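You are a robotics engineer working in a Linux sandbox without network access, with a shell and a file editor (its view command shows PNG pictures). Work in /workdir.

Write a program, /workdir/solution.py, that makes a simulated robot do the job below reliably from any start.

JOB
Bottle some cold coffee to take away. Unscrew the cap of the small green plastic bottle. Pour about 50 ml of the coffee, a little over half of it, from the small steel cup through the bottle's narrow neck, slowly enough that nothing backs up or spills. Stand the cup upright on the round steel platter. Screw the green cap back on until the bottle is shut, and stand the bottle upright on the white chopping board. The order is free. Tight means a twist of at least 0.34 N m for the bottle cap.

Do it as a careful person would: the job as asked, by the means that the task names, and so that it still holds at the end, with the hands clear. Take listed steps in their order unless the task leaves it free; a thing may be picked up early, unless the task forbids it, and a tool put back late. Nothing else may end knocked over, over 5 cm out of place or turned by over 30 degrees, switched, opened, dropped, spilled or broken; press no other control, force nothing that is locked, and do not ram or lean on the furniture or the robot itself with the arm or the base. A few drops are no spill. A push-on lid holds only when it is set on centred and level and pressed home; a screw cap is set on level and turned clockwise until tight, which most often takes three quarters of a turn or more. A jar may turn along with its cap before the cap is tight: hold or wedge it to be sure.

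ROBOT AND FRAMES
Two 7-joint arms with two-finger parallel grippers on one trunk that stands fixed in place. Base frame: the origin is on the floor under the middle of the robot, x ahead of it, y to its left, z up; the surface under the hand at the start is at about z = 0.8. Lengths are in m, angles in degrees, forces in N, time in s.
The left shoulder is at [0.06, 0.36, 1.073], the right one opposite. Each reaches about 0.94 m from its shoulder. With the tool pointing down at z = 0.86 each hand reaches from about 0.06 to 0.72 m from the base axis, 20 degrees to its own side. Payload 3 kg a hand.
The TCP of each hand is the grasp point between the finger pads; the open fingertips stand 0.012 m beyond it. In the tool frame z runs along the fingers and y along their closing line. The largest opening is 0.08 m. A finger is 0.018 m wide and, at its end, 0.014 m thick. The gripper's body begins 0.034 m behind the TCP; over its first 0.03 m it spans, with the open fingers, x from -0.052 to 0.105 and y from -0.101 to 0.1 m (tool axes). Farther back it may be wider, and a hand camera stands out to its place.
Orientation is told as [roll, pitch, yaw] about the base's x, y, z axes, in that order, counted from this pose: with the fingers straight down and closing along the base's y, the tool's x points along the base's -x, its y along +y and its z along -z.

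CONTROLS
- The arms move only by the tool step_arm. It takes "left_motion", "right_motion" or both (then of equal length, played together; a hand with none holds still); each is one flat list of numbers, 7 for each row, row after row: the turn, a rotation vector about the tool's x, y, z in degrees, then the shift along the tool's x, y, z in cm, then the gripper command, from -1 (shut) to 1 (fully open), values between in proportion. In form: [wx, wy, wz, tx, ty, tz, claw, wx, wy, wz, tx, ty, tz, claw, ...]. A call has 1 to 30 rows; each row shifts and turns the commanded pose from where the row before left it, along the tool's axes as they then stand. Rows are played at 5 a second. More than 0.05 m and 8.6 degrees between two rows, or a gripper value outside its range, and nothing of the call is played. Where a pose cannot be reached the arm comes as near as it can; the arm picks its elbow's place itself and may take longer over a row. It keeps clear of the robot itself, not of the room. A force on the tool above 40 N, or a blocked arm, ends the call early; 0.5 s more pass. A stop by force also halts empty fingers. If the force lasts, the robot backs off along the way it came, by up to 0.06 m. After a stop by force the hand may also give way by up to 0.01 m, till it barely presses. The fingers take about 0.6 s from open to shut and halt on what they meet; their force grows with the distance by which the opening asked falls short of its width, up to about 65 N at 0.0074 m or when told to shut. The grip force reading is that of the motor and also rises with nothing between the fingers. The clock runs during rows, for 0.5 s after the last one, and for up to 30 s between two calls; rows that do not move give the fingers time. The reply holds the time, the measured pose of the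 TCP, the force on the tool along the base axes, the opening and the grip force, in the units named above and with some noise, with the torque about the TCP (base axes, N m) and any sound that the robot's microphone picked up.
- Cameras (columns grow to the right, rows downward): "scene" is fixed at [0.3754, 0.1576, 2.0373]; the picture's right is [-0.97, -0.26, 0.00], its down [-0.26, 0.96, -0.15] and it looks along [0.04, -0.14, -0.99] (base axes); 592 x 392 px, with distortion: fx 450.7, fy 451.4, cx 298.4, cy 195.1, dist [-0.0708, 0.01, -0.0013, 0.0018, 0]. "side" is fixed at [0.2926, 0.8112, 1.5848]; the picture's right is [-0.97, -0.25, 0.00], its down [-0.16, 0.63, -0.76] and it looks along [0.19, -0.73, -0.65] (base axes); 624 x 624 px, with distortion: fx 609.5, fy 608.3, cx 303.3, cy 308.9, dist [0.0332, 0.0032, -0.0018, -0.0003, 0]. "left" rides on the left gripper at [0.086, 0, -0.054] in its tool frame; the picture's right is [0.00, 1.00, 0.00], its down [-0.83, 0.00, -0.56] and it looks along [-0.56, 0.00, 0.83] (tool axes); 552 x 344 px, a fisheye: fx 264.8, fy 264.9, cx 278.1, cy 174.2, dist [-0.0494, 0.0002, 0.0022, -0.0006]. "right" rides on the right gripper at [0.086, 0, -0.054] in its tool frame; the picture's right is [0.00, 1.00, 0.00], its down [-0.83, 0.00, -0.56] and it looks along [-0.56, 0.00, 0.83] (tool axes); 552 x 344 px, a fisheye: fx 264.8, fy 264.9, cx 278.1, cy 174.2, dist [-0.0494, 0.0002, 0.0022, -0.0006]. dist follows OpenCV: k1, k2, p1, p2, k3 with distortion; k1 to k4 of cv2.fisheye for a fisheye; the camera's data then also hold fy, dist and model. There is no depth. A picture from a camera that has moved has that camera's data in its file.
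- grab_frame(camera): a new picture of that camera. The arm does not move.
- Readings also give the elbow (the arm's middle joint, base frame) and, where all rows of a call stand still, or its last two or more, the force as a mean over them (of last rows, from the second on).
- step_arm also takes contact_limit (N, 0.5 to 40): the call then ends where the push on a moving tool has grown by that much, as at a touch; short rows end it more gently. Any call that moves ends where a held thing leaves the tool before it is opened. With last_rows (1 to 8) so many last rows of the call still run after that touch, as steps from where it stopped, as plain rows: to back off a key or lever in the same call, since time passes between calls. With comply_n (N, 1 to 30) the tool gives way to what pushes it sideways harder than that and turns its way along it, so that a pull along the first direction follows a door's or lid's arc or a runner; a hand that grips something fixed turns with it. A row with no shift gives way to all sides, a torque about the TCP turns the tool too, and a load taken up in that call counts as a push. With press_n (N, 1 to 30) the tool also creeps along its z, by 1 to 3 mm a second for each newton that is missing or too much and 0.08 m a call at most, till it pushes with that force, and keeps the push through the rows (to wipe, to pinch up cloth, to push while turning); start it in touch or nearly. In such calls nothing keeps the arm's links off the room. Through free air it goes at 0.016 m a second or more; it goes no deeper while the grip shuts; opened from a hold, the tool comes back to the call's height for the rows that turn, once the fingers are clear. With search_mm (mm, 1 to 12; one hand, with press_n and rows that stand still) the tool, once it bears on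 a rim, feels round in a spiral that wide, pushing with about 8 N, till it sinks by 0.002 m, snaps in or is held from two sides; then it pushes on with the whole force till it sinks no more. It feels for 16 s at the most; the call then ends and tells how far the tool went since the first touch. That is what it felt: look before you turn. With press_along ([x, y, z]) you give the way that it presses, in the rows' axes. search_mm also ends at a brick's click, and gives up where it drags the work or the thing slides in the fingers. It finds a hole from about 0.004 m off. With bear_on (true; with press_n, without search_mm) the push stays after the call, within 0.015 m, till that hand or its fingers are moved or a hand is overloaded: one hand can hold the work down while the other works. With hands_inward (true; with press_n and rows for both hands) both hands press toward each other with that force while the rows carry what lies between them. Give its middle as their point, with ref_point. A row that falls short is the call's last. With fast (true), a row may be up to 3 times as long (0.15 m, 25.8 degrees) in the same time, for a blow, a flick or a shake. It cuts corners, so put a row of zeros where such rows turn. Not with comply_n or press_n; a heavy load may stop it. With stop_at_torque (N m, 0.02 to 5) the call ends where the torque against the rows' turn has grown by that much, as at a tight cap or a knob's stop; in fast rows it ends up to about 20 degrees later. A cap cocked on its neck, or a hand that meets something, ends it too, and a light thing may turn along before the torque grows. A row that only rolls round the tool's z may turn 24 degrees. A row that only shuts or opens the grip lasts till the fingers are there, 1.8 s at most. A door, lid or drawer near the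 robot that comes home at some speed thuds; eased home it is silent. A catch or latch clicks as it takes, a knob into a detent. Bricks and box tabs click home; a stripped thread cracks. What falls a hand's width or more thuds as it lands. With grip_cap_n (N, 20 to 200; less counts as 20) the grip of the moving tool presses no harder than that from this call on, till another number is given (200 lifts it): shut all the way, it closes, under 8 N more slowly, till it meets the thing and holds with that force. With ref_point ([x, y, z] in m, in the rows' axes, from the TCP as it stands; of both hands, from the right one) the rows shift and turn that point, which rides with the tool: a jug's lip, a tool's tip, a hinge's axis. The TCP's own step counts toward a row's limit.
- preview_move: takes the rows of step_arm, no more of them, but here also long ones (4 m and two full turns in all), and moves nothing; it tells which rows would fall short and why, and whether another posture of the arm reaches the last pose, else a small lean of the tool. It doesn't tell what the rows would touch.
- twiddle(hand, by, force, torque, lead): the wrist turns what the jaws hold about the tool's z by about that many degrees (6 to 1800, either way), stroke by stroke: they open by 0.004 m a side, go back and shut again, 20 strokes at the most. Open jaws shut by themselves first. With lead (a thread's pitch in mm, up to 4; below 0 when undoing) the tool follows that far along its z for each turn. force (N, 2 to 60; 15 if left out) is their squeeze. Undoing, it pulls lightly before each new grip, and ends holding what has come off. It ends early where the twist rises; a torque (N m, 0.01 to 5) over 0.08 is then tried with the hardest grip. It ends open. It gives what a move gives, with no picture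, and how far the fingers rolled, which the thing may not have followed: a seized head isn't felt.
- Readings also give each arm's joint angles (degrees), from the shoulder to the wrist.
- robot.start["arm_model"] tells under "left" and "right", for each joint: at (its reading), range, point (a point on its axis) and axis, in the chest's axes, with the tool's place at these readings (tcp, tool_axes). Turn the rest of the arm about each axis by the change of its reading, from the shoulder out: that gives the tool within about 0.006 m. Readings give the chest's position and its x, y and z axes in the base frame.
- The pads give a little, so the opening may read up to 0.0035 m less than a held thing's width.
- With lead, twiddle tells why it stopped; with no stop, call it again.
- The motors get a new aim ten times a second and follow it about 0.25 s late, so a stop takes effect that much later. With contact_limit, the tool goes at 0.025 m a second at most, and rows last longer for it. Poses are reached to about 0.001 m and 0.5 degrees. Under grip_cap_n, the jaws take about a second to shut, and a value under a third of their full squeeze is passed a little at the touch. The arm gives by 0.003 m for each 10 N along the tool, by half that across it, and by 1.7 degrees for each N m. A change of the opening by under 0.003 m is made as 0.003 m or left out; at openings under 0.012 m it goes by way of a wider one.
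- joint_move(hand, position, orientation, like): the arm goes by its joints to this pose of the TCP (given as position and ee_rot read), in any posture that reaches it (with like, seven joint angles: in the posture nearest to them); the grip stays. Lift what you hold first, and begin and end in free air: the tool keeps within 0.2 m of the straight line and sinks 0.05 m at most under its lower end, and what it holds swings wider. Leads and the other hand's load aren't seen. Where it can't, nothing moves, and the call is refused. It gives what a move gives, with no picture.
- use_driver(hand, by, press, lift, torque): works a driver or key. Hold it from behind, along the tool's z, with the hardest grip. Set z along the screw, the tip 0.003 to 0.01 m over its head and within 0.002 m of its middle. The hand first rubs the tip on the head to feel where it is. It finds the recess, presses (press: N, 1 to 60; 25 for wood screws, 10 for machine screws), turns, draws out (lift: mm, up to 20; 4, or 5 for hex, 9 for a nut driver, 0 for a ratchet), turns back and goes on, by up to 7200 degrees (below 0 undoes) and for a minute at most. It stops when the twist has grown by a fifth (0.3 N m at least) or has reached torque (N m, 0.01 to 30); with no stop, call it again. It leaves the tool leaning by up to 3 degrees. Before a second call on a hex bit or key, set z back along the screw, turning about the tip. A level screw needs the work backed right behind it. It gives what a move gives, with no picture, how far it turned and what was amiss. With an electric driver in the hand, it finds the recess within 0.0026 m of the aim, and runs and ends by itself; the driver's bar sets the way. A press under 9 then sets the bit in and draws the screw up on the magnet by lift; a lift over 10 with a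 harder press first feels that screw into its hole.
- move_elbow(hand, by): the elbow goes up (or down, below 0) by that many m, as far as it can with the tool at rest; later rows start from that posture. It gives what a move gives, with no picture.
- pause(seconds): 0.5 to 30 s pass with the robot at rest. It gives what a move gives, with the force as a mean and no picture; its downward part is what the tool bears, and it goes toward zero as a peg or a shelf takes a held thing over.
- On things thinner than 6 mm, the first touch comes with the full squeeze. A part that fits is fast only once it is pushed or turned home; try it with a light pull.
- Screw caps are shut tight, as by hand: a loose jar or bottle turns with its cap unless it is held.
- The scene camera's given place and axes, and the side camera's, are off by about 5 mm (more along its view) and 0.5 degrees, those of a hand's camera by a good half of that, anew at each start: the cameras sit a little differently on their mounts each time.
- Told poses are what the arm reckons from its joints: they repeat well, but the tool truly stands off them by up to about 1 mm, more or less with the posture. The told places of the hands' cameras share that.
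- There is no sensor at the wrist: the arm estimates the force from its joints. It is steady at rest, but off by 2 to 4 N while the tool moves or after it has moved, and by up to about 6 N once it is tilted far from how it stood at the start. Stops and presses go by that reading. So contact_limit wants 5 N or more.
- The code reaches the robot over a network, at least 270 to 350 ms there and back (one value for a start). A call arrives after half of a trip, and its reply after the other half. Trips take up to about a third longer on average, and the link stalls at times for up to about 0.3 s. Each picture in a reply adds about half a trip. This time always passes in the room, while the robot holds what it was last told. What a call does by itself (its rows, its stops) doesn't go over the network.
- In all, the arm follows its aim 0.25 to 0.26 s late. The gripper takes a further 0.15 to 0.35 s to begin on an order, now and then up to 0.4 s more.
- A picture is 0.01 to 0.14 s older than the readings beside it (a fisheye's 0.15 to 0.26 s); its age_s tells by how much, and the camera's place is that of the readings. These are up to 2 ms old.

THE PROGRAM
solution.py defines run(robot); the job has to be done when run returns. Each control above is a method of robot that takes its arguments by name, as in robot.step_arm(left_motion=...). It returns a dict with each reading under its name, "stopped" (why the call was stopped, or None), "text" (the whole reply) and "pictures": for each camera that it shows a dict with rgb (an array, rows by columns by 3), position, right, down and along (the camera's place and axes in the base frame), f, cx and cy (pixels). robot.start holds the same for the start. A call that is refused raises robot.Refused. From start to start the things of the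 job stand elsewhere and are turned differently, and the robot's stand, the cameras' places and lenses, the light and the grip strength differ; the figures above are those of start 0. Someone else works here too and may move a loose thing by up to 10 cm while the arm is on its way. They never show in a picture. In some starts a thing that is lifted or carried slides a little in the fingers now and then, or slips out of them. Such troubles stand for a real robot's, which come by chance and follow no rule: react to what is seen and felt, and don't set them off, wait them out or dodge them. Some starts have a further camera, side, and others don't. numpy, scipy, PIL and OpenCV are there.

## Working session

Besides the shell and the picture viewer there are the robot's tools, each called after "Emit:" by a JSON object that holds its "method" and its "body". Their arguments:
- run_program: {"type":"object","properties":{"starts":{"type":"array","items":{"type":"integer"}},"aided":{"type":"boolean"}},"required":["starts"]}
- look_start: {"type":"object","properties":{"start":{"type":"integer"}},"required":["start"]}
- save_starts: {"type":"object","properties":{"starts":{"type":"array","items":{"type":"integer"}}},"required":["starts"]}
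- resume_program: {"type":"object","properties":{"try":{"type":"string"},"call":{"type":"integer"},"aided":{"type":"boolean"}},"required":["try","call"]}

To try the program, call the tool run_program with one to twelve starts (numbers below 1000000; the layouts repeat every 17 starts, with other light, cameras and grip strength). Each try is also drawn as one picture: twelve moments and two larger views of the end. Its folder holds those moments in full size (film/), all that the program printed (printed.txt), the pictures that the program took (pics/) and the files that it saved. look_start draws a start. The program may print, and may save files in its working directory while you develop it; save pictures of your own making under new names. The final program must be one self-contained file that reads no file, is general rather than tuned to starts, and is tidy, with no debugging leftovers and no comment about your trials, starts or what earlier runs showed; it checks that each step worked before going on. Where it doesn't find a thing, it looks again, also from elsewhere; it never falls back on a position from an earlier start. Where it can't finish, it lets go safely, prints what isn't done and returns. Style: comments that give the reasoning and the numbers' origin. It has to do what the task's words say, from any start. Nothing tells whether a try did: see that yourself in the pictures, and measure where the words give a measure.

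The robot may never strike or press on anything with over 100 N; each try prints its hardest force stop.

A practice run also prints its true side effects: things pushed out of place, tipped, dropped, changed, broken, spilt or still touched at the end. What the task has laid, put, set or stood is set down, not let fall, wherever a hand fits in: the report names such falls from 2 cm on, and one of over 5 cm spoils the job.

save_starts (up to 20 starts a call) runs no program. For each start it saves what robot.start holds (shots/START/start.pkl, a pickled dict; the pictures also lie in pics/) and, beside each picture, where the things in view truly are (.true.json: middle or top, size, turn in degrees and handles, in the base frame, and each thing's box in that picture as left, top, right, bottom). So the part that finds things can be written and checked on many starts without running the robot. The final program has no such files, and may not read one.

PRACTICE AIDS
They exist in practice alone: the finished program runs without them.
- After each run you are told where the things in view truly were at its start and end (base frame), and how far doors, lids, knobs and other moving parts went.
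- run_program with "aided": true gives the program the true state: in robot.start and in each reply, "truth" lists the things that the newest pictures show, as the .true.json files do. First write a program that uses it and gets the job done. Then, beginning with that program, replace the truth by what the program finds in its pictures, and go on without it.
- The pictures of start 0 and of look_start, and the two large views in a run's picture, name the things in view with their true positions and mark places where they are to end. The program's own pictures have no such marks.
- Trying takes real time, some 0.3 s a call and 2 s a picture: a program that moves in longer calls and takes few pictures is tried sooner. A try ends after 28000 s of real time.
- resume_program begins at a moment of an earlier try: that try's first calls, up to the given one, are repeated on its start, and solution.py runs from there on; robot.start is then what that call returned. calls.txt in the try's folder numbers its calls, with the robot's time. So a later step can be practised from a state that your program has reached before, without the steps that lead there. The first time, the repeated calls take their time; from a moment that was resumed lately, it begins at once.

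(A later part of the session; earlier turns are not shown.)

View /tmp/m.png

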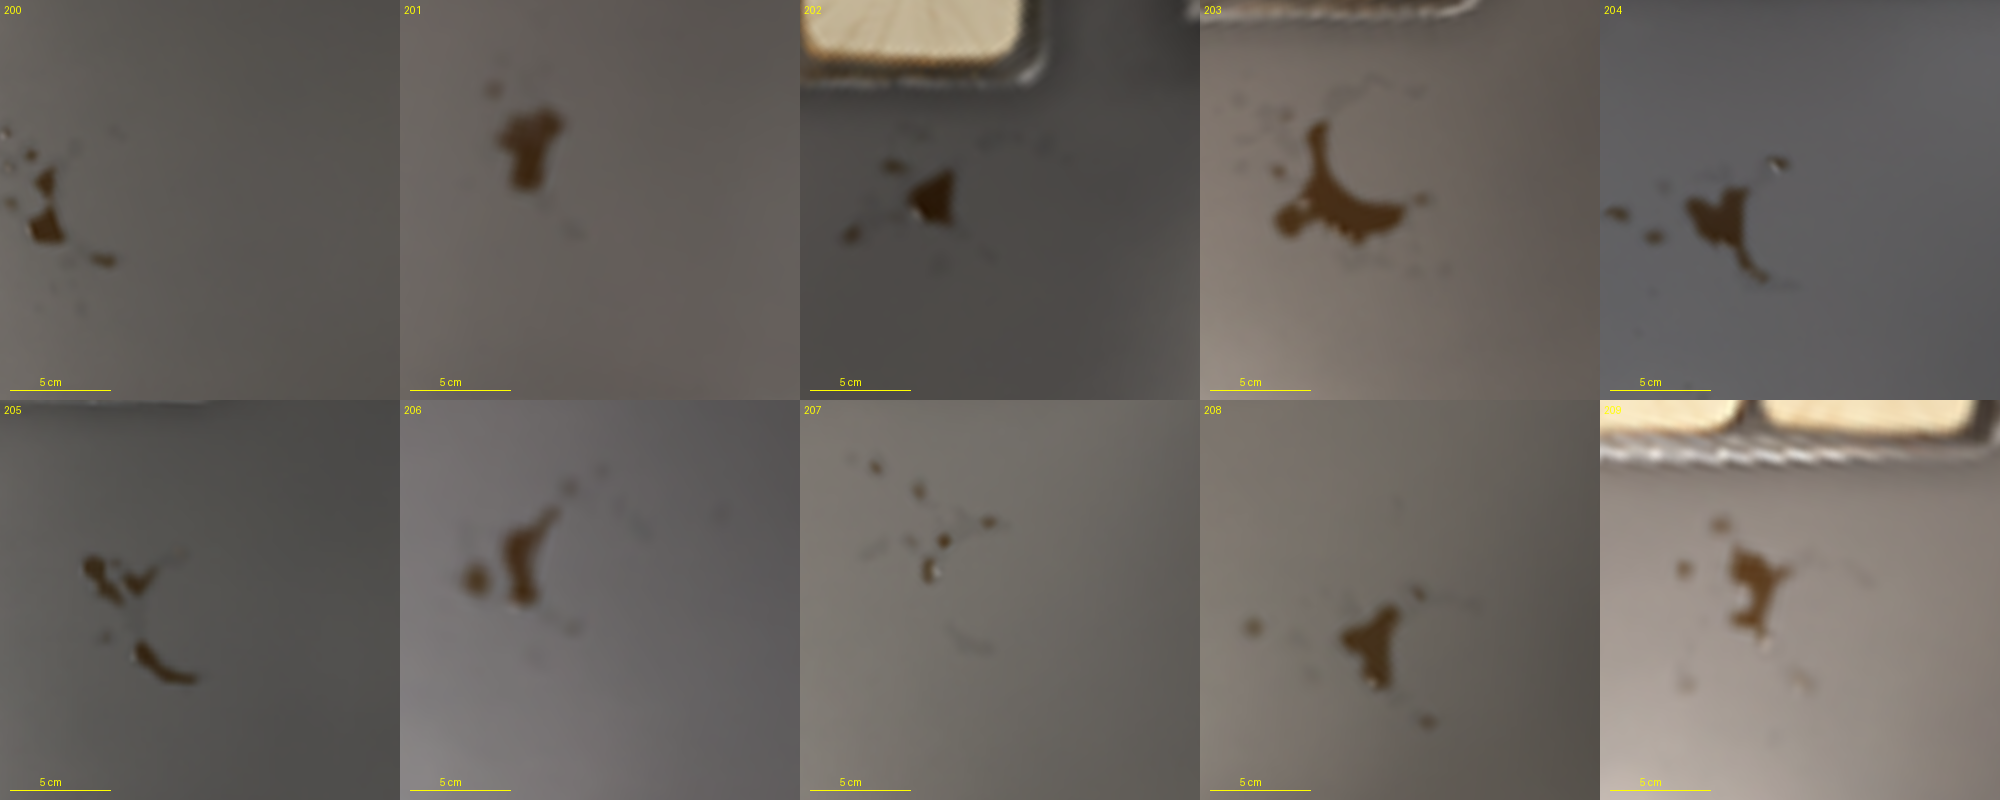

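Emit:
{"method": "run_program", "body": {"starts": [210,211,212,213,214,215,216]}}

```text
start 210: the program ran to its end; ended at 286 s after 162 calls; force stops 0; side effects: none; picture: runs/048_start210/film.png
truly, at the start (base frame, m): lime juice bottle middle [0.463, 0.167, 0.871], turned 64.0 degrees; steel cup middle [0.541, 0.286, 0.838], turned -56.0 degrees; platter top [0.476, 0.634, 0.804], turned -77.0 degrees; white chopping board top [0.524, -0.262, 0.814], turned 6.0 degrees; salt pot cap middle [0.472, -0.1, 0.965], turned 6.0 degrees; bottle cap middle [0.463, 0.167, 0.938], turned 64.0 degrees; salt pot middle [0.472, -0.1, 0.887], turned 6.0 degrees; slice of bread middle [0.767, -0.237, 1.004]; slice of bread middle [0.769, -0.236, 0.991]; left press lid middle [0.867, -0.184, 1.051], turned to 17.5 degrees (shut 0.0, open 42.0); slice of bread middle [0.769, -0.237, 0.979]; slice of bread middle [0.769, -0.237, 0.966]; left press dial middle [0.661, -0.2, 0.864], turned to 0.0 degrees (shut 0.0, open 240.0); slice of bread middle [0.711, 0.071, 0.81]; drip tray middle [0.678, -0.304, 0.915], turned 180.0 degrees; slice of bread middle [0.711, 0.187, 0.81]
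truly, at the end (base frame, m): lime juice bottle middle [0.521, -0.268, 0.885], turned -65.0 degrees; steel cup middle [0.48, 0.631, 0.842], turned -11.0 degrees; platter top [0.476, 0.634, 0.804], turned -77.0 degrees; white chopping board top [0.524, -0.262, 0.814], turned 6.0 degrees; bottle cap middle [0.521, -0.268, 0.952], turned 26.0 degrees; salt pot cap middle [0.472, -0.1, 0.965], turned 6.0 degrees; drip tray middle [0.678, -0.304, 0.915], turned 180.0 degrees; left press dial middle [0.661, -0.2, 0.864], turned to 0.0 degrees (shut 0.0, open 240.0); salt pot middle [0.472, -0.1, 0.887], turned 6.0 degrees; slice of bread middle [0.767, -0.237, 1.004]; chopping board middle [0.52, -0.224, 0.807], turned 6.0 degrees; slice of bread middle [0.769, -0.236, 0.991]; slice of bread middle [0.769, -0.237, 0.979]; slice of bread middle [0.769, -0.237, 0.966]; right press dial middle [0.66, -0.465, 0.864], turned to 0.0 degrees (shut 0.0, open 240.0); left press lid middle [0.867, -0.184, 1.051], turned to 17.5 degrees (shut 0.0, open 42.0)
truly, parts that move: left press lid turns from 0 (shut) to 42 (open) degrees: 17.5 at the start, 17.5 to 17.5 on the way, 17.5 at the end; left press dial turns from 0 (shut) to 240 (open) degrees: 0 at the start, 0 to 0 on the way, 0 at the end; right press dial turns from 0 (shut) to 240 (open) degrees: 0 at the start, 0 to 0 on the way, 0 at the end; right counter drawer slides from 0 (shut) to 380 (open) mm: 0 at the start, 0 to 0 on the way, 0 at the end; left counter drawer slides from 0 (shut) to 380 (open) mm: 0 at the start, 0 to 0 on the way, 0 at the end
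Poured about 50 ml.
Shut the cap with about 0.7 N m.
Done.

start 211: the program ran to its end; ended at 317 s after 176 calls; force stops 0; side effects: none; picture: runs/048_start211/film.png
truly, at the start (base frame, m): lime juice bottle middle [0.532, 0.073, 0.871], turned -180.0 degrees; steel cup middle [0.473, 0.251, 0.838], turned 43.0 degrees; platter top [0.438, 0.442, 0.804], turned 94.0 degrees; white chopping board top [0.463, -0.45, 0.814], turned 180.0 degrees; slice of bread middle [0.717, -0.287, 1.004]; left press lid middle [0.817, -0.234, 1.051], turned to 17.5 degrees (shut 0.0, open 42.0); slice of bread middle [0.719, -0.286, 0.991]; slice of bread middle [0.719, -0.287, 0.979]; slice of bread middle [0.719, -0.287, 0.966]; bottle cap middle [0.532, 0.073, 0.938], turned -180.0 degrees; drip tray middle [0.628, -0.354, 0.915], turned 180.0 degrees; right press lid middle [0.82, -0.478, 1.058], turned to 20.5 degrees (shut 0.0, open 42.0); left press dial middle [0.611, -0.25, 0.864], turned to 0.0 degrees (shut 0.0, open 240.0); slice of bread middle [0.661, 0.137, 0.81]; sandwich press plug middle [1.032, -0.01, 1.16], turned -90.0 degrees; steel platter middle [0.438, 0.442, 0.811], turned 94.0 degrees
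truly, at the end (base frame, m): lime juice bottle middle [0.46, -0.442, 0.885], turned 56.0 degrees; steel cup middle [0.44, 0.44, 0.842], turned 75.0 degrees; platter top [0.438, 0.442, 0.804], turned 94.0 degrees; white chopping board top [0.463, -0.45, 0.814], turned 180.0 degrees; bottle cap middle [0.46, -0.442, 0.952], turned 139.0 degrees; salt pot cap middle [0.499, -0.616, 0.965], turned 180.0 degrees; drip tray middle [0.628, -0.354, 0.915], turned 180.0 degrees; salt pot middle [0.499, -0.616, 0.887], turned 180.0 degrees; chopping board middle [0.463, -0.488, 0.807], turned 180.0 degrees; right press dial middle [0.61, -0.515, 0.864], turned to 0.0 degrees (shut 0.0, open 240.0); slice of bread middle [0.717, -0.287, 1.004]; slice of bread middle [0.719, -0.286, 0.991]; left press dial middle [0.611, -0.25, 0.864], turned to 0.0 degrees (shut 0.0, open 240.0); slice of bread middle [0.719, -0.287, 0.979]; slice of bread middle [0.719, -0.287, 0.966]; right press lid middle [0.82, -0.478, 1.058], turned to 20.5 degrees (shut 0.0, open 42.0)
truly, parts that move: left press lid turns from 0 (shut) to 42 (open) degrees: 17.5 at the start, 17.5 to 17.5 on the way, 17.5 at the end; right press lid turns from 0 (shut) to 42 (open) degrees: 20.5 at the start, 20.5 to 20.5 on the way, 20.5 at the end; left press dial turns from 0 (shut) to 240 (open) degrees: 0 at the start, 0 to 0 on the way, 0 at the end; right press dial turns from 0 (shut) to 240 (open) degrees: 0 at the start, 0 to 0 on the way, 0 at the end; right counter drawer slides from 0 (shut) to 380 (open) mm: 0 at the start, 0 to 0 on the way, 0 at the end
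Poured about 50 ml.
Shut the cap with about 0.6 N m.
Done.

start 212: the program ran to its end; ended at 279 s after 154 calls; force stops 0; side effects: none; picture: runs/048_start212/film.png
truly, at the start (base frame, m): lime juice bottle middle [0.436, 0.049, 0.871], turned 140.0 degrees; steel cup middle [0.481, 0.284, 0.838], turned 87.0 degrees; platter top [0.51, 0.52, 0.804], turned 180.0 degrees; white chopping board top [0.513, -0.4, 0.814], turned 180.0 degrees; slice of bread middle [0.767, -0.237, 1.004]; slice of bread middle [0.769, -0.236, 0.991]; slice of bread middle [0.769, -0.237, 0.979]; slice of bread middle [0.769, -0.237, 0.966]; left press lid middle [0.867, -0.184, 1.051], turned to 17.5 degrees (shut 0.0, open 42.0); drip tray middle [0.678, -0.304, 0.915], turned 180.0 degrees; left press dial middle [0.661, -0.2, 0.864], turned to 0.0 degrees (shut 0.0, open 240.0); bottle cap middle [0.436, 0.049, 0.938], turned 140.0 degrees; right press lid middle [0.87, -0.428, 1.058], turned to 20.5 degrees (shut 0.0, open 42.0); steel platter middle [0.51, 0.52, 0.811], turned 180.0 degrees
truly, at the end (base frame, m): lime juice bottle middle [0.508, -0.394, 0.885], turned 12.0 degrees; steel cup middle [0.516, 0.52, 0.842], turned 116.0 degrees; platter top [0.51, 0.52, 0.804], turned 180.0 degrees; white chopping board top [0.513, -0.4, 0.814], turned 180.0 degrees; bottle cap middle [0.508, -0.394, 0.952], turned 106.0 degrees; salt pot cap middle [0.549, -0.566, 0.965], turned 180.0 degrees; drip tray middle [0.678, -0.304, 0.915], turned 180.0 degrees; salt pot middle [0.549, -0.566, 0.887], turned 180.0 degrees; chopping board middle [0.513, -0.438, 0.807], turned 180.0 degrees; right press dial middle [0.66, -0.465, 0.864],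 turned to 0.0 degrees (shut 0.0, open 240.0); slice of bread middle [0.767, -0.237, 1.004]; slice of bread middle [0.769, -0.236, 0.991]; left press dial middle [0.661, -0.2, 0.864], turned to 0.0 degrees (shut 0.0, open 240.0); slice of bread middle [0.769, -0.237, 0.979]; slice of bread middle [0.769, -0.237, 0.966]; right press lid middle [0.87, -0.428, 1.058], turned to 20.5 degrees (shut 0.0, open 42.0)
truly, parts that move: left press lid turns from 0 (shut) to 42 (open) degrees: 17.5 at the start, 17.5 to 17.5 on the way, 17.5 at the end; left press dial turns from 0 (shut) to 240 (open) degrees: 0 at the start, 0 to 0 on the way, 0 at the end; right press lid turns from 0 (shut) to 42 (open) degrees: 20.5 at the start, 20.5 to 20.5 on the way, 20.5 at the end; right press dial turns from 0 (shut) to 240 (open) degrees: 0 at the start, 0 to 0 on the way, 0 at the end; right counter drawer slides from 0 (shut) to 380 (open) mm: 0 at the start, 0 to 0 on the way, 0 at the end; left counter drawer slides from 0 (shut) to 380 (open) mm: 0 at the start, 0 to 0 on the way, 0 at the end
Poured about 48 ml.
Shut the cap with about 0.7 N m.
Done.

start 213: the program ran to its end; ended at 307 s after 174 calls; force stops 0; side effects: none; picture: runs/048_start213/film.png
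truly, at the start (base frame, m): lime juice bottle middle [0.461, 0.045, 0.871], turned 44.0 degrees; steel cup middle [0.564, 0.173, 0.838], turned -123.0 degrees; platter top [0.51, 0.42, 0.804], turned 180.0 degrees; white chopping board top [0.52, -0.44, 0.814], turned -7.0 degrees; salt pot cap middle [0.503, -0.271, 0.965], turned -7.0 degrees; bottle cap middle [0.461, 0.045, 0.938], turned 44.0 degrees; lid middle [1.0, 0.35, 1.067], turned -85.0 degrees; slice of cheese middle [0.75, 0.275, 0.811]; slice of cheese middle [0.75, 0.275, 0.808]; side plate middle [0.75, 0.275, 0.81], turned 180.0 degrees; salt pot middle [0.503, -0.271, 0.887], turned -7.0 degrees; steel platter middle [0.51, 0.42, 0.811], turned 180.0 degrees; slice of tomato middle [0.695, 0.44, 0.808], turned -180.0 degrees
truly, at the end (base frame, m): lime juice bottle middle [0.519, -0.449, 0.885], turned -54.0 degrees; steel cup middle [0.516, 0.42, 0.842], turned -92.0 degrees; platter top [0.51, 0.42, 0.804], turned 180.0 degrees; white chopping board top [0.52, -0.44, 0.814], turned -7.0 degrees; bottle cap middle [0.519, -0.449, 0.952], turned 36.0 degrees; salt pot cap middle [0.503, -0.271, 0.965], turned -7.0 degrees; drip tray middle [0.678, -0.404, 0.915], turned -180.0 degrees; salt pot middle [0.503, -0.271, 0.887], turned -7.0 degrees; chopping board middle [0.524, -0.402, 0.807], turned -7.0 degrees; right press dial middle [0.661, -0.565, 0.864], turned to 0.0 degrees (shut 0.0, open 240.0); slice of bread middle [0.767, -0.336, 1.004]; slice of bread middle [0.769, -0.336, 0.991]; left press dial middle [0.661, -0.3, 0.864], turned to 0.0 degrees (shut 0.0, open 240.0); slice of bread middle [0.769, -0.337, 0.979]; slice of bread middle [0.769, -0.336, 0.966]; right press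 lid middle [0.87, -0.527, 1.058], turned to 20.5 degrees (shut 0.0, open 42.0)
truly, parts that move: left press dial turns from 0 (shut) to 240 (open) degrees: 0 at the start, 0 to 0 on the way, 0 at the end; left press lid turns from 0 (shut) to 42 (open) degrees: 17.5 at the start, 17.5 to 17.5 on the way, 17.5 at the end; right counter drawer slides from 0 (shut) to 380 (open) mm: 0 at the start, 0 to 0 on the way, 0 at the end; right press dial turns from 0 (shut) to 240 (open) degrees: 0 at the start, 0 to 0 on the way, 0 at the end; left counter drawer slides from 0 (shut) to 380 (open) mm: 0 at the start, 0 to 0 on the way, 0 at the end; right press lid turns from 0 (shut) to 42 (open) degrees: 20.5 at the start, 20.5 to 20.5 on the way, 20.5 at the end
Poured about 48 ml.
Shut the cap with about 0.6 N m.
Trying to stand the bottle on the board: the right arm stopped: stopped in row 5 (right hand): the held thing left the tool; the commanded pose is now the measured one
Done.

start 214: the program ran to its end; ended at 275 s after 154 calls; force stops 0; side effects: none; picture: runs/048_start214/film.png
truly, at the start (base frame, m): lime juice bottle middle [0.547, -0.088, 0.871], turned -176.0 degrees; steel cup middle [0.471, 0.122, 0.838], turned -25.0 degrees; platter top [0.44, 0.303, 0.804], turned 7.0 degrees; white chopping board top [0.487, -0.419, 0.814], turned 179.0 degrees; bottle cap middle [0.547, -0.088, 0.938], turned -176.0 degrees; slice of bread middle [0.717, -0.386, 1.004]; slice of bread middle [0.719, -0.386, 0.991]; slice of bread middle [0.719, -0.387, 0.979]; left press lid middle [0.817, -0.333, 1.051], turned to 17.5 degrees (shut 0.0, open 42.0); slice of bread middle [0.719, -0.386, 0.966]; left press dial middle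 [0.611, -0.35, 0.864], turned to 0.0 degrees (shut 0.0, open 240.0); drip tray middle [0.628, -0.454, 0.915], turned -180.0 degrees
truly, at the end (base frame, m): lime juice bottle middle [0.485, -0.413, 0.885], turned 74.0 degrees; steel cup middle [0.44, 0.304, 0.842], turned -5.0 degrees; platter top [0.44, 0.303, 0.804], turned 7.0 degrees; white chopping board top [0.487, -0.419, 0.814], turned 179.0 degrees; bottle cap middle [0.485, -0.413, 0.952], turned 166.0 degrees; salt pot cap middle [0.52, -0.585, 0.965], turned 179.0 degrees; drip tray middle [0.628, -0.454, 0.915], turned -180.0 degrees; left press dial middle [0.611, -0.35, 0.864], turned to 0.0 degrees (shut 0.0, open 240.0); slice of bread middle [0.717, -0.386, 1.004]; slice of bread middle [0.719, -0.386, 0.991]; slice of bread middle [0.719, -0.387, 0.979]; salt pot middle [0.52, -0.585, 0.887], turned 179.0 degrees; slice of bread middle [0.719, -0.386, 0.966]; chopping board middle [0.486, -0.457, 0.807], turned 179.0 degrees; right press dial middle [0.611, -0.615, 0.864], turned to 0.0 degrees (shut 0.0, open 240.0); left press lid middle [0.817, -0.333, 1.051], turned to 17.5 degrees (shut 0.0, open 42.0)
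truly, parts that move: left press lid turns from 0 (shut) to 42 (open) degrees: 17.5 at the start, 17.5 to 17.5 on the way, 17.5 at the end; left press dial turns from 0 (shut) to 240 (open) degrees: 0 at the start, 0 to 0 on the way, 0 at the end; right press dial turns from 0 (shut) to 240 (open) degrees: 0 at the start, 0 to 0 on the way, 0 at the end; right press lid turns from 0 (shut) to 42 (open) degrees: 20.5 at the start, 20.5 to 20.5 on the way, 20.5 at the end; right counter drawer slides from 0 (shut) to 380 (open) mm: 0 at the start, 0 to 0 on the way, 0 at the end
Poured about 51 ml.
Shut the cap with about 0.7 N m.
Done.

start 215: the program ran to its end; ended at 206 s after 114 calls; force stops 0; side effects: none; picture: runs/048_start215/film.png
truly, at the start (base frame, m): lime juice bottle middle [0.409, 0.142, 0.871], turned 91.0 degrees; steel cup middle [0.433, 0.362, 0.838], turned 156.0 degrees; platter top [0.458, 0.63, 0.804], turned -94.0 degrees; white chopping board top [0.463, -0.35, 0.814], turned 180.0 degrees; slice of bread middle [0.717, -0.187, 1.004]; left press lid middle [0.817, -0.134, 1.051], turned to 17.5 degrees (shut 0.0, open 42.0); slice of bread middle [0.719, -0.186, 0.991]; slice of bread middle [0.719, -0.187, 0.979]; slice of bread middle [0.719, -0.187, 0.966]; bottle cap middle [0.409, 0.142, 0.938], turned 91.0 degrees; left press dial middle [0.611, -0.15, 0.864], turned to 0.0 degrees (shut 0.0, open 240.0); drip tray middle [0.628, -0.254, 0.915], turned 180.0 degrees; spice jar middle [0.9, 0.425, 1.5], turned -92.0 degrees; spice jar middle [0.9, 0.35, 1.5], turned -98.0 degrees
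truly, at the end (base frame, m): lime juice bottle middle [0.461, 0.113, 0.871], turned 84.0 degrees; steel cup middle [0.464, 0.628, 0.842], turned -169.0 degrees; platter top [0.458, 0.63, 0.804], turned -94.0 degrees; white chopping board top [0.463, -0.35, 0.814], turned 180.0 degrees; steel platter middle [0.458, 0.63, 0.811], turned -94.0 degrees; slice of tomato middle [0.645, 0.66, 0.808], turned -140.0 degrees; slice of tomato middle [0.645, 0.73, 0.808], turned -100.0 degrees; slice of tomato middle [0.645, 0.59, 0.808], turned 180.0 degrees; salad tray middle [0.705, 0.685, 0.807], turned 180.0 degrees; left counter drawer middle [0.504, 0.882, 0.676], slid to 0.0 (shut 0.0, open 0.38); slice of cucumber middle [0.715, 0.69, 0.807], turned -80.0 degrees; slice of cucumber middle [0.72, 0.635, 0.807], turned -130.0 degrees; slice of cucumber middle [0.715, 0.58, 0.807], turned 180.0 degrees; sausage middle [0.75, 0.765, 0.814]; slice of bread middle [0.717, -0.187, 1.004]; sausage middle [0.75, 0.795, 0.814]
truly, parts that move: left press lid turns from 0 (shut) to 42 (open) degrees: 17.5 at the start, 17.5 to 17.5 on the way, 17.5 at the end; left press dial turns from 0 (shut) to 240 (open) degrees: 0 at the start, 0 to 0 on the way, 0 at the end; right press dial turns from 0 (shut) to 240 (open) degrees: 0 at the start, 0 to 0 on the way, 0 at the end; right press lid turns from 0 (shut) to 42 (open) degrees: 20.5 at the start, 20.5 to 20.5 on the way, 20.5 at the end; right counter drawer slides from 0 (shut) to 380 (open) mm: 0 at the start, 0 to 0 on the way, 0 at the end; left counter drawer slides from 0 (shut) to 380 (open) mm: 0 at the start, 0 to 0 on the way, 0 at the end
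Poured about 50 ml.
Trying to find the board again: the right arm stopped: stopped in row 6 (right hand): the held thing left the tool; the commanded pose is now the measured one
Trying to screw the cap on: the cap is lost
Trying to screw the cap on: the cap is lost
Trying to screw the cap on: the cap is lost
Not done: screw the cap on; stand the bottle on the board.

start 216: the program ran to its end; ended at 284 s after 161 calls; force stops 0; side effects: none; picture: runs/048_start216/film.png
truly, at the start (base frame, m): lime juice bottle middle [0.313, 0.053, 0.871], turned 22.0 degrees; steel cup middle [0.387, 0.329, 0.838], turned 64.0 degrees; platter top [0.41, 0.52, 0.804], turned 180.0 degrees; white chopping board top [0.413, -0.4, 0.814], turned 180.0 degrees; lid middle [0.9, 0.45, 1.067], turned -85.0 degrees; bottle cap middle [0.313, 0.053, 0.938], turned 22.0 degrees; slice of bread middle [0.667, -0.237, 1.004]; left press lid middle [0.767, -0.184, 1.051], turned to 17.5 degrees (shut 0.0, open 42.0); slice of bread middle [0.669, -0.236, 0.991]; slice of cheese middle [0.65, 0.375, 0.811]; slice of cheese middle [0.65, 0.375, 0.808]; slice of bread middle [0.669, -0.237, 0.979]; side plate middle [0.65, 0.375, 0.81], turned 180.0 degrees; slice of bread middle [0.669, -0.237, 0.966]; tomato ketchup bottle flip lid middle [0.9, 0.2, 1.0], turned to -0.0 degrees (shut 0.0, open 150.0); slice of tomato middle [0.595, 0.54, 0.808], turned 180.0 degrees
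truly, at the end (base frame, m): lime juice bottle middle [0.412, -0.392, 0.885], turned -115.0 degrees; steel cup middle [0.423, 0.52, 0.842], turned 106.0 degrees; platter top [0.41, 0.52, 0.804], turned 180.0 degrees; white chopping board top [0.413, -0.4, 0.814], turned 180.0 degrees; bottle cap middle [0.412, -0.392, 0.952], turned -15.0 degrees; salt pot cap middle [0.449, -0.566, 0.965], turned 180.0 degrees; drip tray middle [0.578, -0.304, 0.915], turned 180.0 degrees; salt pot middle [0.449, -0.566, 0.887], turned 180.0 degrees; right press dial middle [0.56, -0.465, 0.864], turned to 0.0 degrees (shut 0.0, open 240.0); chopping board middle [0.413, -0.438, 0.807], turned 180.0 degrees; slice of bread middle [0.667, -0.237, 1.004]; slice of bread middle [0.669, -0.236, 0.991]; slice of bread middle [0.669, -0.237, 0.979]; left press dial middle [0.561, -0.2, 0.864], turned to 0.0 degrees (shut 0.0, open 240.0); slice of bread middle [0.669, -0.237, 0.966]; right press lid middle [0.77, -0.428, 1.058], turned to 20.5 degrees (shut 0.0, open 42.0)
truly, parts that move: left press lid turns from 0 (shut) to 42 (open) degrees: 17.5 at the start, 17.5 to 17.5 on the way, 17.5 at the end; tomato ketchup bottle flip lid turns from 0 (shut) to 150 (open) degrees: -0 at the start, -0 to -0 on the way, -0 at the end; right press dial turns from 0 (shut) to 240 (open) degrees: 0 at the start, 0 to 0 on the way, 0 at the end; right press lid turns from 0 (shut) to 42 (open) degrees: 20.5 at the start, 20.5 to 20.5 on the way, 20.5 at the end; left press dial turns from 0 (shut) to 240 (open) degrees: 0 at the start, 0 to 0 on the way, 0 at the end; right counter drawer slides from 0 (shut) to 380 (open) mm: 0 at the start, 0 to 0 on the way, 0 at the end; left counter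 drawer slides from 0 (shut) to 380 (open) mm: 0 at the start, 0 to 0 on the way, 0 at the end
Poured about 48 ml.
Shut the cap with about 0.7 N m.
Done.
```

View /workdir/runs/048_start215/film.png

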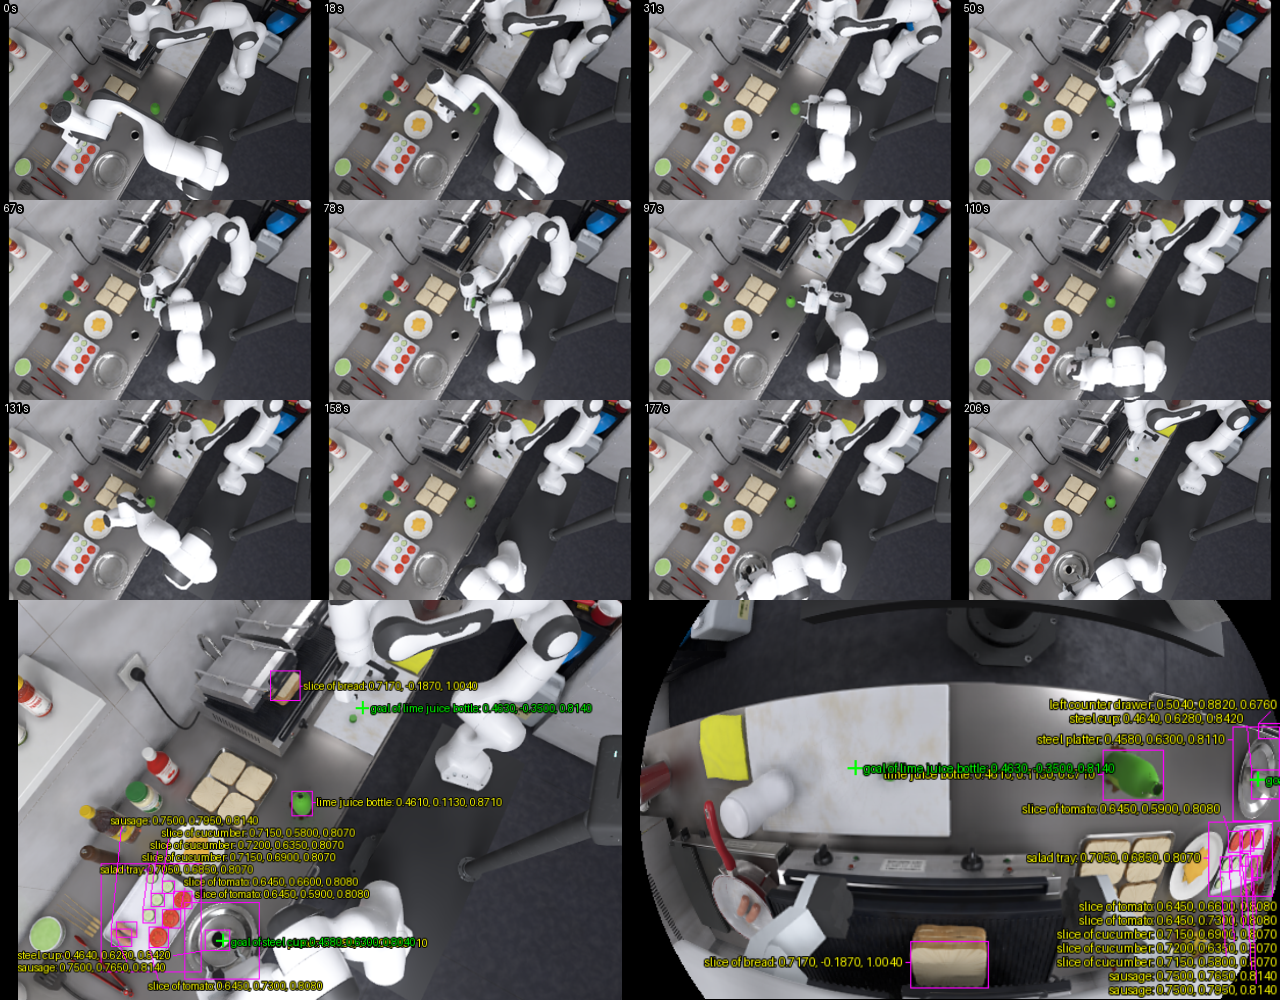

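```bash
cd /workdir && mkdir -p keep && cp solution.py keep/solution_v1.py && cp -r src keep/src_v1 && cat src/c_find.py src/d_arm.py; tail -12 runs/048_start215/calls.txt; cat dev/hook.py dev/b.sh
```

```text
# ------------------------------------------------------------------- finding
# The part of the counter that the hands reach, as a map.
CELL = 0.004
MAP = np.moveaxis(np.mgrid[0.14:0.8:CELL, -0.9:0.96:CELL, 0:1][..., 0], 0, -1)
SPOTS = MAP.reshape(-1, 3)
SHOVE = 0.125    # someone may move a thing by 0.1 m; the rest allows for error


def within_shove(last_seen):
    """The spots that a thing may be at; all, if it hasn't been seen yet."""
    return np.full(len(SPOTS), True) if last_seen is None else apart(SPOTS, last_seen) < SHOVE


def find_green(view, profile, floor, last_seen=None):
    """The foot of a green thing of this shape that stands at the height floor, or None."""
    # Over its brightness, the plastic's green reads 0.45 or more, anything else's under 0.35.
    plastic = np.float32(view.green > 0.36 * (view.grey + 20))
    height = profile[-1][1]
    spots = SPOTS[within_shove(last_seen)] + floor * UP
    core = spots[:, None] + np.outer([0.5, 0.85], height * UP)
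    on_plastic = view.read(plastic, core, 0) == 1
    if not on_plastic.any():
        return None
    green = np.clip(view.green / np.median(view.read(view.green, core[on_plastic], 0)), 0, 1)
    spots = spots[on_plastic.any(1)]
    inside = solid([(r, np.clip(z, 0.003, height - 0.003)) for r, z in profile[1:-1]], 0.85)
    filled = view.read(green, spots[:, None] + inside, 0.55).mean(1)
    if last_seen is not None:
        filled += 0.1 * (apart(spots, last_seen) < CELL)    # most likely it hasn't moved
    for _ in range(5):
        if filled.max() < 0.55:
            break
        spot = spots[filled.argmax()]
        foot, share = fit_green(view, profile, upright, spot, [0.01, 0.01, 0.0005])
        # Even in a hand, over half of a true outline is clear; of a false one, a third.
        if share > 0.45 and view.shows(view.project(foot + inside)).mean() > 0.4:
            return foot
        filled[apart(spots, spot) < 0.02] = 0
    return None


def find_cup(view, last_seen=None):
    """The standing cup's foot, or None: a dark pool with light steel all round it."""
    spots = np.repeat(SPOTS[within_shove(last_seen)], 2, axis=0) + (COUNTER + CUP_HEIGHT) * UP
    # Coffee 30 or 50 mm down shows on the near side of the opening.
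    sight, depth = view.place - spots, np.resize([0.03, 0.05], (len(spots), 1))
    lean = depth / 2 * sight * [1, 1, 0] / sight[:, 2:]
    size = CUP_BORE - np.linalg.norm(lean, axis=1)
    likely = (size > 0.004) & (view.read(view.grey, spots + lean, 255) < 70)
    spots, lean, size = spots[likely], lean[likely], size[likely, None, None]
    pool = view.read(view.light, (spots + lean)[:, None] + 0.6 * size * RING[::15], 6)
    around = np.maximum(view.read(view.light, spots[:, None] + CUP_RIM * RING[::9], 0),
                        view.read(view.light, spots[:, None] + 1.2 * CUP_RIM * RING[::9], 0))
    contrast = np.sort(around, 1)[:, :4].mean(1) - pool.mean(1)
    for _ in range(4):
        if not len(spots) or contrast.max() < 0.75:
            break
        spot = spots[contrast.argmax()]
        near = spot + np.mgrid[-12:13, -12:13, 0:1].reshape(3, -1).T * 0.001
        rim = fit_standing_cup(view, best_rim(view, near))
        if rim is not None:
            return rim - CUP_HEIGHT * UP
        contrast[apart(spots, spot) < 0.02] = 0
    return None


def laid_flat(view, z):
    """The pixels of the map at height z, and which of them show, and not too flatly."""
    plane = MAP + z * UP
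    uv = view.project(plane)
    seen = ndimage.binary_erosion(view.shows(uv), iterations=2)
    return uv, seen & (apart(plane, view.place) < 1.8 * (view.place[2] - z))


def match(field, points, weights):
    """At each cell of the map, the mean of field times weights at points around it."""
    cells = np.round(points[:, :2] / CELL).astype(int)
    size = abs(cells).max()
    kernel = np.zeros((2 * size + 1,) * 2, complex)
    np.add.at(kernel, tuple((cells + size).T), weights / len(points))
    return sum(cv2.filter2D(np.float32(part(field)), -1, np.float32(part(kernel)),
                            borderType=cv2.BORDER_CONSTANT) for part in (np.real, np.imag))


def coloured(view, z):
    return view.read(np.ptp(view.rgb, axis=2) / (view.grey + 20), MAP + z * UP, 0) > 0.3


def find_platter(view, last_seen=None):
    """The middle of the platter's floor, or None: circles within circles, and unlike
    the plate of cheese no colour inside."""
    # Squaring a slope keeps its line and drops its sign: steel shines light or dark.
    by_row, by_column = np.gradient(view.light)
    slope = by_column + 1j * by_row
    slope -= ndimage.gaussian_filter(slope, 3)    # glare is round too, but smooth
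    blur = view.focal[0] * CELL / (view.place[2] - COUNTER)
    grain = np.sqrt(ndimage.gaussian_filter(slope ** 2, blur)
                    / (ndimage.gaussian_filter(abs(slope) ** 2, blur) + 0.005 ** 2))
    roundness = shown = 0
    for inner, outer, z in PLATTER_BANDS:
        uv, seen = laid_flat(view, z)
        line = sample(grain, uv)
        by_x, by_y = (d[..., 0] * line.real + d[..., 1] * line.imag
                      for d in np.gradient(uv, axis=(0, 1)))
        lines = abs(line) ** 2 * np.exp(2j * np.arctan2(by_y, by_x)) * seen
        rings = np.vstack([r * RING for r in np.linspace(inner, outer, 5)])
        roundness += match(lines, rings, np.exp(2j * np.arctan2(rings[:, 1], rings[:, 0])))
        shown += match(seen, rings, 1.0)
    floor = np.vstack([r * RING for r in (0.015, 0.03, 0.045)])
    # At first sight, a hidden middle might be the cheese.
    doubt = coloured(view, PLATTER_FLOOR) | (~seen & (last_seen is None))
    score = (roundness / (shown + 0.8) - match(doubt, floor, 1.0)).ravel() * within_shove(last_seen)
    # The platter scores over 0.5 even when half hidden; other things stay under 0.4.
    return SPOTS[score.argmax()] + PLATTER_FLOOR * UP if score.max() > 0.43 else None


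def find_board(views):
    """The middle of the board's top and its axes, or None: an oblong of the board's
    size that is lighter than the counter in each view, as glare is not."""
    edges, white, shown = 0, True, False
    for view in views:
        uv, seen = laid_flat(view, BOARD_TOP)
        light = sample(view.light, uv)
        by_x, by_y = np.gradient(light)
        slope = (by_x + 1j * by_y) * seen
        edges += ndimage.gaussian_filter(slope / np.hypot(abs(slope), 0.04), 0.8) / len(views)
        # Of what is not near black, the darkest third is counter.
        counter = np.percentile(light[seen & (light > np.log(90))], 35)
        white &= ~seen | (light > counter + 0.15) & ~coloured(view, BOARD_TOP)
        shown |= seen
    white &= shown
    run = np.linspace(-1, 1, 80)
    sides = np.vstack([np.c_[0 * run + s, run] for s in (-1, 1)]
                      + [np.c_[run, 0 * run + s] for s in (-1, 1)]) * BOARD_HALF
    inward = np.repeat([1, -1, 1j, -1j], len(run))
    face = np.mgrid[-1:1:30j, -1:1:40j].reshape(2, -1).T * BOARD_HALF

    def score(yaw):
        axes = turn(yaw * UP)[:2, :2]
        return (match(edges, sides @ axes.T, inward * np.exp(1j * np.radians(yaw)))
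                + match(white, face @ axes.T, 1.0)).ravel()

    yaws = np.arange(-90, 90, 3.0)
    scores = np.array([score(yaw) for yaw in yaws])
    yaw, spot = np.unravel_index(scores.argmax(), scores.shape)
    return (SPOTS[spot] + BOARD_TOP * UP, turn(yaws[yaw] * UP)) if scores.max() > 1.05 else None


def find_pot(views, board):
    """The foot of the salt pot on the board, or None. It is white on white, so any
    edge counts that runs along its outline."""
    middle, axes = board
    spots = SPOTS[(abs((SPOTS - middle) @ axes)[:, :2] < BOARD_HALF).all(1)] + BOARD_TOP * UP
    score = np.zeros(len(spots))
    for view in views:
        edge = falling(view.light, 2.0)
        # The outline changes little from one spot to the next; one serves a 4 cm square.
        squares = np.round(spots[:, :2] / 0.04) @ [1, 1000]
        for square in np.unique(squares):
            here = spots[squares == square]
            points, along, outward = (part[::3] for part in outline(POT, view.place - here.mean(0)))
            n = view.normals(points + here.mean(0), along, outward)[1]
            uv = view.project(here[:, None] + points)
            across = abs(edge(uv, n)) - abs(edge(uv, n[:, ::-1] * [1, -1]))
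            score[squares == square] += (np.clip(across / 0.08, -1, 1) * view.shows(uv)).mean(1)
    return spots[score.argmax()] if score.max() > 0.4 * len(views) else None


def fit_mouth(view, guess):
    """The middle of the open neck's top from the edge of its dark bore, or None."""
    # Seen from straight above, the bore's wall shines; so its lower edge counts too.
    lower = BORE_RADIUS * RING - BORE_LENGTH * UP
    sight = view.place - guess - lower
    through = apart(lower + sight * BORE_LENGTH / sight[:, 2:], UP) < BORE_RADIUS - 0.0005
    bore = np.vstack([BORE_RADIUS * RING, lower[through]])
    bore = bore[view.shows(view.project(guess + bore * [1.2, 1.2, 1]))]
    if len(bore) < len(RING) / 3:
        return None
    darker = falling(view.light, 1.5)
    inward, along = unit(bore * [-1, -1, 0]), unit(np.cross(UP, bore))
    near = guess + np.mgrid[-10:11, -10:11, 0:1].reshape(3, -1).T * 0.0005
    n = view.normals(guess + bore, along, inward)[1]
    contrast = np.minimum(darker(view.project(near[:, None] + bore), n), 0.5).mean(1)

    def edges(x, reach):
        yield view, lambda y: y + bore, snap(view, x + bore, along, inward, darker, reach, 0.1)

    x, (share,) = fit_edges(edges, near[contrast.argmax()], [0.003, 0.003, 0.0003], (3, 3))
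    # Half or more of a true bore's edge is clear; a cap's ribs mimic a quarter.
    return x if share > 0.37 else None


def fit_held_cap(view, foot):
    """The foot and axes of the cap in the tool's frame, or None; foot is where it was."""
    def pose(x):
        return view.from_tool(x[:3]), view.tool_axes @ turn([0, x[3], 0]) @ FINGERS_DOWN

    x, share = fit_green(view, CAP, pose, [*foot, 0], [0.003, 0.0005, 0.003, 3])
    return (x[:3], view.tool_axes.T @ pose(x)[1]) if share > 0.6 else None


# ---------------------------------------------------------------------- arms
ROW_TIME, MOST_ROWS = 0.2, 30
WIDEST = 0.08


class Unfinished(Exception):
    """A step could not be done."""


def glide(start, goal, speed, spin):
    """Poses, one a row, from start to goal at up to speed m/s and spin degrees/s.
    They gather and lose speed over three rows, so that coffee doesn't slop."""
    (place, axes), shift = start, goal[0] - start[0]
    vector = turn_vector(axes.T @ goal[1])
    seconds = max(np.linalg.norm(shift) / speed, np.linalg.norm(vector) / spin)
    rows = np.arange(int(np.ceil(seconds / ROW_TIME)) + (2 if seconds > 0.1 else 1))
    pace = np.minimum(np.minimum(rows, rows[::-1]) + 1, 3)
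    return [(place + s * shift, axes @ turn(s * vector)) for s in np.cumsum(pace) / pace.sum()]


class Arm:
    """One arm with its hand and camera. Both arms share the newest readings."""

    def __init__(self, robot, readings, hand):
        self.robot, self.readings, self.hand = robot, readings, hand
        self.claw, self.mount = 1.0, CAMERA_PLACE
        model = readings["arm_model"][hand]
        chest, chest_axes = np.array(readings["chest position"]), np.array(readings["chest axes"])
        self.rest = np.array(model["at"])
        self.lowest, self.highest = np.array(model["range"]).T
        self.pivots = chest + np.array(model["point"]) @ chest_axes
        self.shafts = unit(np.array(model["axis"]) @ chest_axes)
        self.rest_pose = (chest + np.array(model["tcp"]) @ chest_axes,
                          (np.array(model["tool_axes"]) @ chest_axes).T)

    def reading(self, name):
        return np.array(self.readings[f"{self.hand}_{name}"])

    @property
    def place(self):
        return self.reading("position")

    @property
    def axes(self):
        turned = Rotation.from_euler("xyz", self.reading("ee_rot"), degrees=True)
        return turned.as_matrix() @ FINGERS_DOWN

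    @property
    def joints(self):
        return self.reading("joint angles")

    @property
    def gap(self):
        return float(self.reading("finger_gap"))

    @property
    def twist(self):
        """The torque on the tool about the upright."""
        return self.reading("wrist_torque")[2]

    @property
    def yaw(self):
        """The yaw of a hand that points down, on the turn that the wrist is wound to."""
        about = self.bearing(self.place) - self.joints[6]
        return about + (heading_of(-self.axes[:, 0]) - about + 180) % 360 - 180

    def holds(self, width):
        """Whether the fingers press on a thing this wide; the pads give by 3.5 mm."""
        return self.reading("gripper_force") > 10 and -0.005 < self.gap - width < 0.003

    def bearing(self, place):
        """The heading from the shoulder to a place."""
        return heading_of(place - self.pivots[0])

    def forward(self, joints):
        """The tool's pose at these joint angles, and each joint's pivot and shaft."""
        shift, spin, pivots, shafts = np.zeros(3), np.eye(3), [], []
        for pivot, shaft, angle in zip(self.pivots, self.shafts, joints - self.rest):
            pivots.append(spin @ pivot + shift)
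            shafts.append(spin @ shaft)
            step = turn(shaft * angle)
            shift, spin = shift + spin @ (pivot - step @ pivot), spin @ step
        place, axes = self.rest_pose
        return spin @ place + shift, spin @ axes, np.array(pivots), np.array(shafts)

    def posture(self, place, axes, joints):
        """Joint angles near the given ones for a pose, and their least distance in
        degrees from a joint's limit; that is below nought if the pose is out of reach."""
        joints = np.array(joints, float)
        middle, half = (self.highest + self.lowest) / 2, (self.highest - self.lowest) / 2
        # Damped least squares; the spare joint first backs away from the limits.
        for shyness in [0.3] * 25 + [0.0] * 5:
            at, turned, pivots, shafts = self.forward(joints)
            miss = np.r_[place - at, 0.3 * np.radians(turn_vector(axes @ turned.T))]
            slope = np.vstack([np.cross(shafts, at - pivots).T, 0.3 * shafts.T])
            inverse = slope.T @ np.linalg.inv(slope @ slope.T + 1e-4 * np.eye(6))
            away = -shyness * ((joints - middle) / half) ** 7
            step = inverse @ (miss - slope @ away) + away
            step *= 0.3 / max(abs(step).max(), 0.3)
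            joints = np.clip(joints + np.degrees(step), self.lowest, self.highest)
        room = (half - abs(joints - middle)).min()
        return joints, room if np.linalg.norm(miss) < 0.002 else -10.0

    def call(self, control, **arguments):
        reply = getattr(self.robot, control)(**arguments)
        self.readings.update(reply)
        return reply

    def rows(self, poses):
        """The flat rows of step_arm that lead from here through these poses."""
        numbers = []
        for (p, a), (q, b) in zip([(self.place, self.axes)] + poses, poses):
            numbers += [*turn_vector(a.T @ b), *(100 * a.T @ (q - p)), self.claw]
        return np.round(numbers, 5).tolist()

    def follow(self, poses, **options):
        """Go through the poses. Returns why the arm stopped short, or None."""
        for first in range(0, len(poses), MOST_ROWS):
            motion = {self.hand + "_motion": self.rows(poses[first:first + MOST_ROWS])}
            stopped = self.call("step_arm", **motion, **options)["stopped"]
            if stopped:
                return stopped
        return None

    def check(self, stopped):
        if stopped:
            raise Unfinished(f"the {self.hand} arm stopped: {stopped}")

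    def way_to(self, place, axes=None, speed=0.22, spin=38):
        goal = (np.asarray(place, float), self.axes if axes is None else axes)
        return glide((self.place, self.axes), goal, speed, spin)

    def move(self, place, axes=None, **pace):
        """Go straight to a pose through what should be free air."""
        self.check(self.follow(self.way_to(place, axes, **pace)))
        if np.linalg.norm(self.place - place) > 0.006:
            raise Unfinished(f"the {self.hand} arm fell short")

    def roll_to(self, yaw):
        """Roll the hand about its own axis, which may go three times as fast."""
        angle = self.yaw - yaw
        if abs(angle) > 25:
            angles = np.linspace(0, angle, int(abs(angle) / 22) + 2)[1:]
            self.check(self.follow([(self.place, self.axes @ turn([0, 0, a])) for a in angles]))

    def feel(self, place, axes=None, limit=6):
        """Creep toward a pose. Returns whether a touch of limit N ended the way."""
        return bool(self.follow(self.way_to(place, axes, speed=0.016), contact_limit=limit))

    def swing(self, place, axes, like):
        """Go to a pose by the joints, into a posture like the given one."""
        angles = Rotation.from_matrix(axes @ FINGERS_DOWN).as_euler("xyz", degrees=True)
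        reply = self.call("joint_move", hand=self.hand, position=[float(x) for x in place],
                          orientation=angles.tolist(),
                          like=self.posture(place, axes, like)[0].tolist())
        self.check(reply["stopped"])

    def shut(self, force):
        self.claw = -1.0
        self.follow([(self.place, self.axes)], grip_cap_n=force)

    def open(self, gap=WIDEST):
        claw, self.claw = self.claw, 2 * gap / WIDEST - 1
        if claw != self.claw:
            self.follow([(self.place, self.axes)])

    def view(self, picture):
        return View(picture, self.place, self.axes, self.gap, self.mount)

    def look(self):
        """A new picture. The pause lets the arm settle, since pictures come late."""
        self.call("pause", seconds=0.5)
        return self.view(self.call("grab_frame", camera=self.hand)["pictures"][self.hand])


def move_both(arms, poses):
    """Both arms go straight to their poses in the same rows."""
    ways = [arm.way_to(*pose) for arm, pose in zip(arms, poses)]
    count = max(map(len, ways))
    ways = [way + way[-1:] * (count - len(way)) for way in ways]
    for first in range(0, count, MOST_ROWS):
        motions = {arm.hand + "_motion": arm.rows(way[first:first + MOST_ROWS])
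                   for arm, way in zip(arms, ways)}
        stopped = arms[0].call("step_arm", **motions)["stopped"]
        if stopped:
            raise Unfinished(f"the arms stopped: {stopped}")
103 188.3 s pause
104 188.6 s grab_frame
105 190.8 s step_arm
106 192.6 s step_arm
107 194.3 s step_arm
108 196.6 s step_arm
109 197.9 s pause
110 198.3 s grab_frame
111 201.0 s step_arm
112 202.4 s pause
113 202.7 s grab_frame
114 205.6 s step_arm


# ---- development hooks
import pickle as _pk
np.set_printoptions(suppress=True, linewidth=200)
TRUTH = {}; VERBOSE = 0; _N = [0]; _LOG = []
def _note(r):
    t = r.get('truth')
    if t:
        for x in (t['things'] if isinstance(t, dict) else t): TRUTH[x['name']] = x
def log(*a):
    s = ' '.join(str(np.round(x, 4)) if isinstance(x, (np.ndarray, float)) else str(x) for x in a)
    open('log.txt', 'a').write(s + '\n')
    if VERBOSE: print(s)
_call = Arm.call
def _c(self, control, **kw):
    try: r = _call(self, control, **kw)
    except Exception as e:
        _N[0] += 1; log(_N[0], control, self.hand, 'REFUSED', str(e)[:300]); raise
    _N[0] += 1; _note(r); h = self.hand
    extra = [l for l in r['text'].split('\n') if not l.startswith(('left_', 'right_', 'chest', 't:', 'taken', 'stopped')) and 'joints allow' not in l]
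    if control not in ('grab_frame', 'pause') or extra:
        log(_N[0], control, h, {k: v for k, v in kw.items() if k not in ('left_motion', 'right_motion', 'hand', 'position', 'orientation', 'like')} or '', 't', r.get('t'), r['stopped'] or '', extra or '',
            *[r.get(h + '_' + k) for k in ('position', 'force', 'wrist_torque', 'finger_gap', 'gripper_force')], self.joints.round().astype(int), 'Ltw', r.get('left_wrist_torque', [0]*3)[2])
    return r
Arm.call = _c
_view = Arm.view
def _v(self, picture):
    _pk.dump(dict(pic=picture, last={k: v for k, v in self.readings.items() if k not in ('pictures', 'truth', 'text')}, truth=dict(TRUTH), mount=self.mount), open(f'v{_N[0]:03d}{self.hand[0]}.pkl', 'wb'))
    return _view(self, picture)
Arm.view = _v
def _short(r):
    if isinstance(r, Cup): return f'Cup({r.rim.round(4)} tilt {r.tilt:.1f} {r.volume():.1f}ml)'
    if isinstance(r, tuple): return f'{np.round(r[0], 4)} {turn_vector(r[1]).round(1)}'
    return None if r is None else np.round(r, 4)
def _wrap(name, thing):
    f = globals().get(name)
    if f is None: return
    def g(*a, **k):
        r = f(*a, **k); t = TRUTH.get(thing)
        log('     ', name, _short(r), *(['true', t.get('centre', t.get('top')), t['yaw'], t.get('tilt')] if t else [])); return r
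    globals()[name] = g
for _n, _t in (('find_green', 'lime juice bottle'), ('find_cup', 'steel cup'), ('find_platter', 'platter'), ('find_board', 'chopping board'), ('find_pot', 'salt pot'),
               ('fit_mouth', 'lime juice bottle'), ('fit_held_cap', 'bottle cap'), ('find_mount', '')): _wrap(_n, _t)
_print = print
def print(*a):
    open('log.txt', 'a').write('PRINT ' + ' '.join(map(str, a)) + '\n'); _print(*a)

_lh = Job.look_at_held_cup
def _l2(self):
    r = _lh(self); log('      ', np.r_[self.cup_in_hand], _short(r[0]), 'true tilt', TRUTH.get('steel cup', {}).get('tilt')); return r
Job.look_at_held_cup = _l2
#!/bin/bash
# b.sh [final] : build solution.py
cd /workdir; if [ "$1" = final ]; then cat src/[a-z]_*.py > solution.py; else cat src/[a-z]_*.py dev/hook.py $1 > solution.py; fi; python -m pyflakes solution.py 2>/dev/null; python -c "import solution"
```

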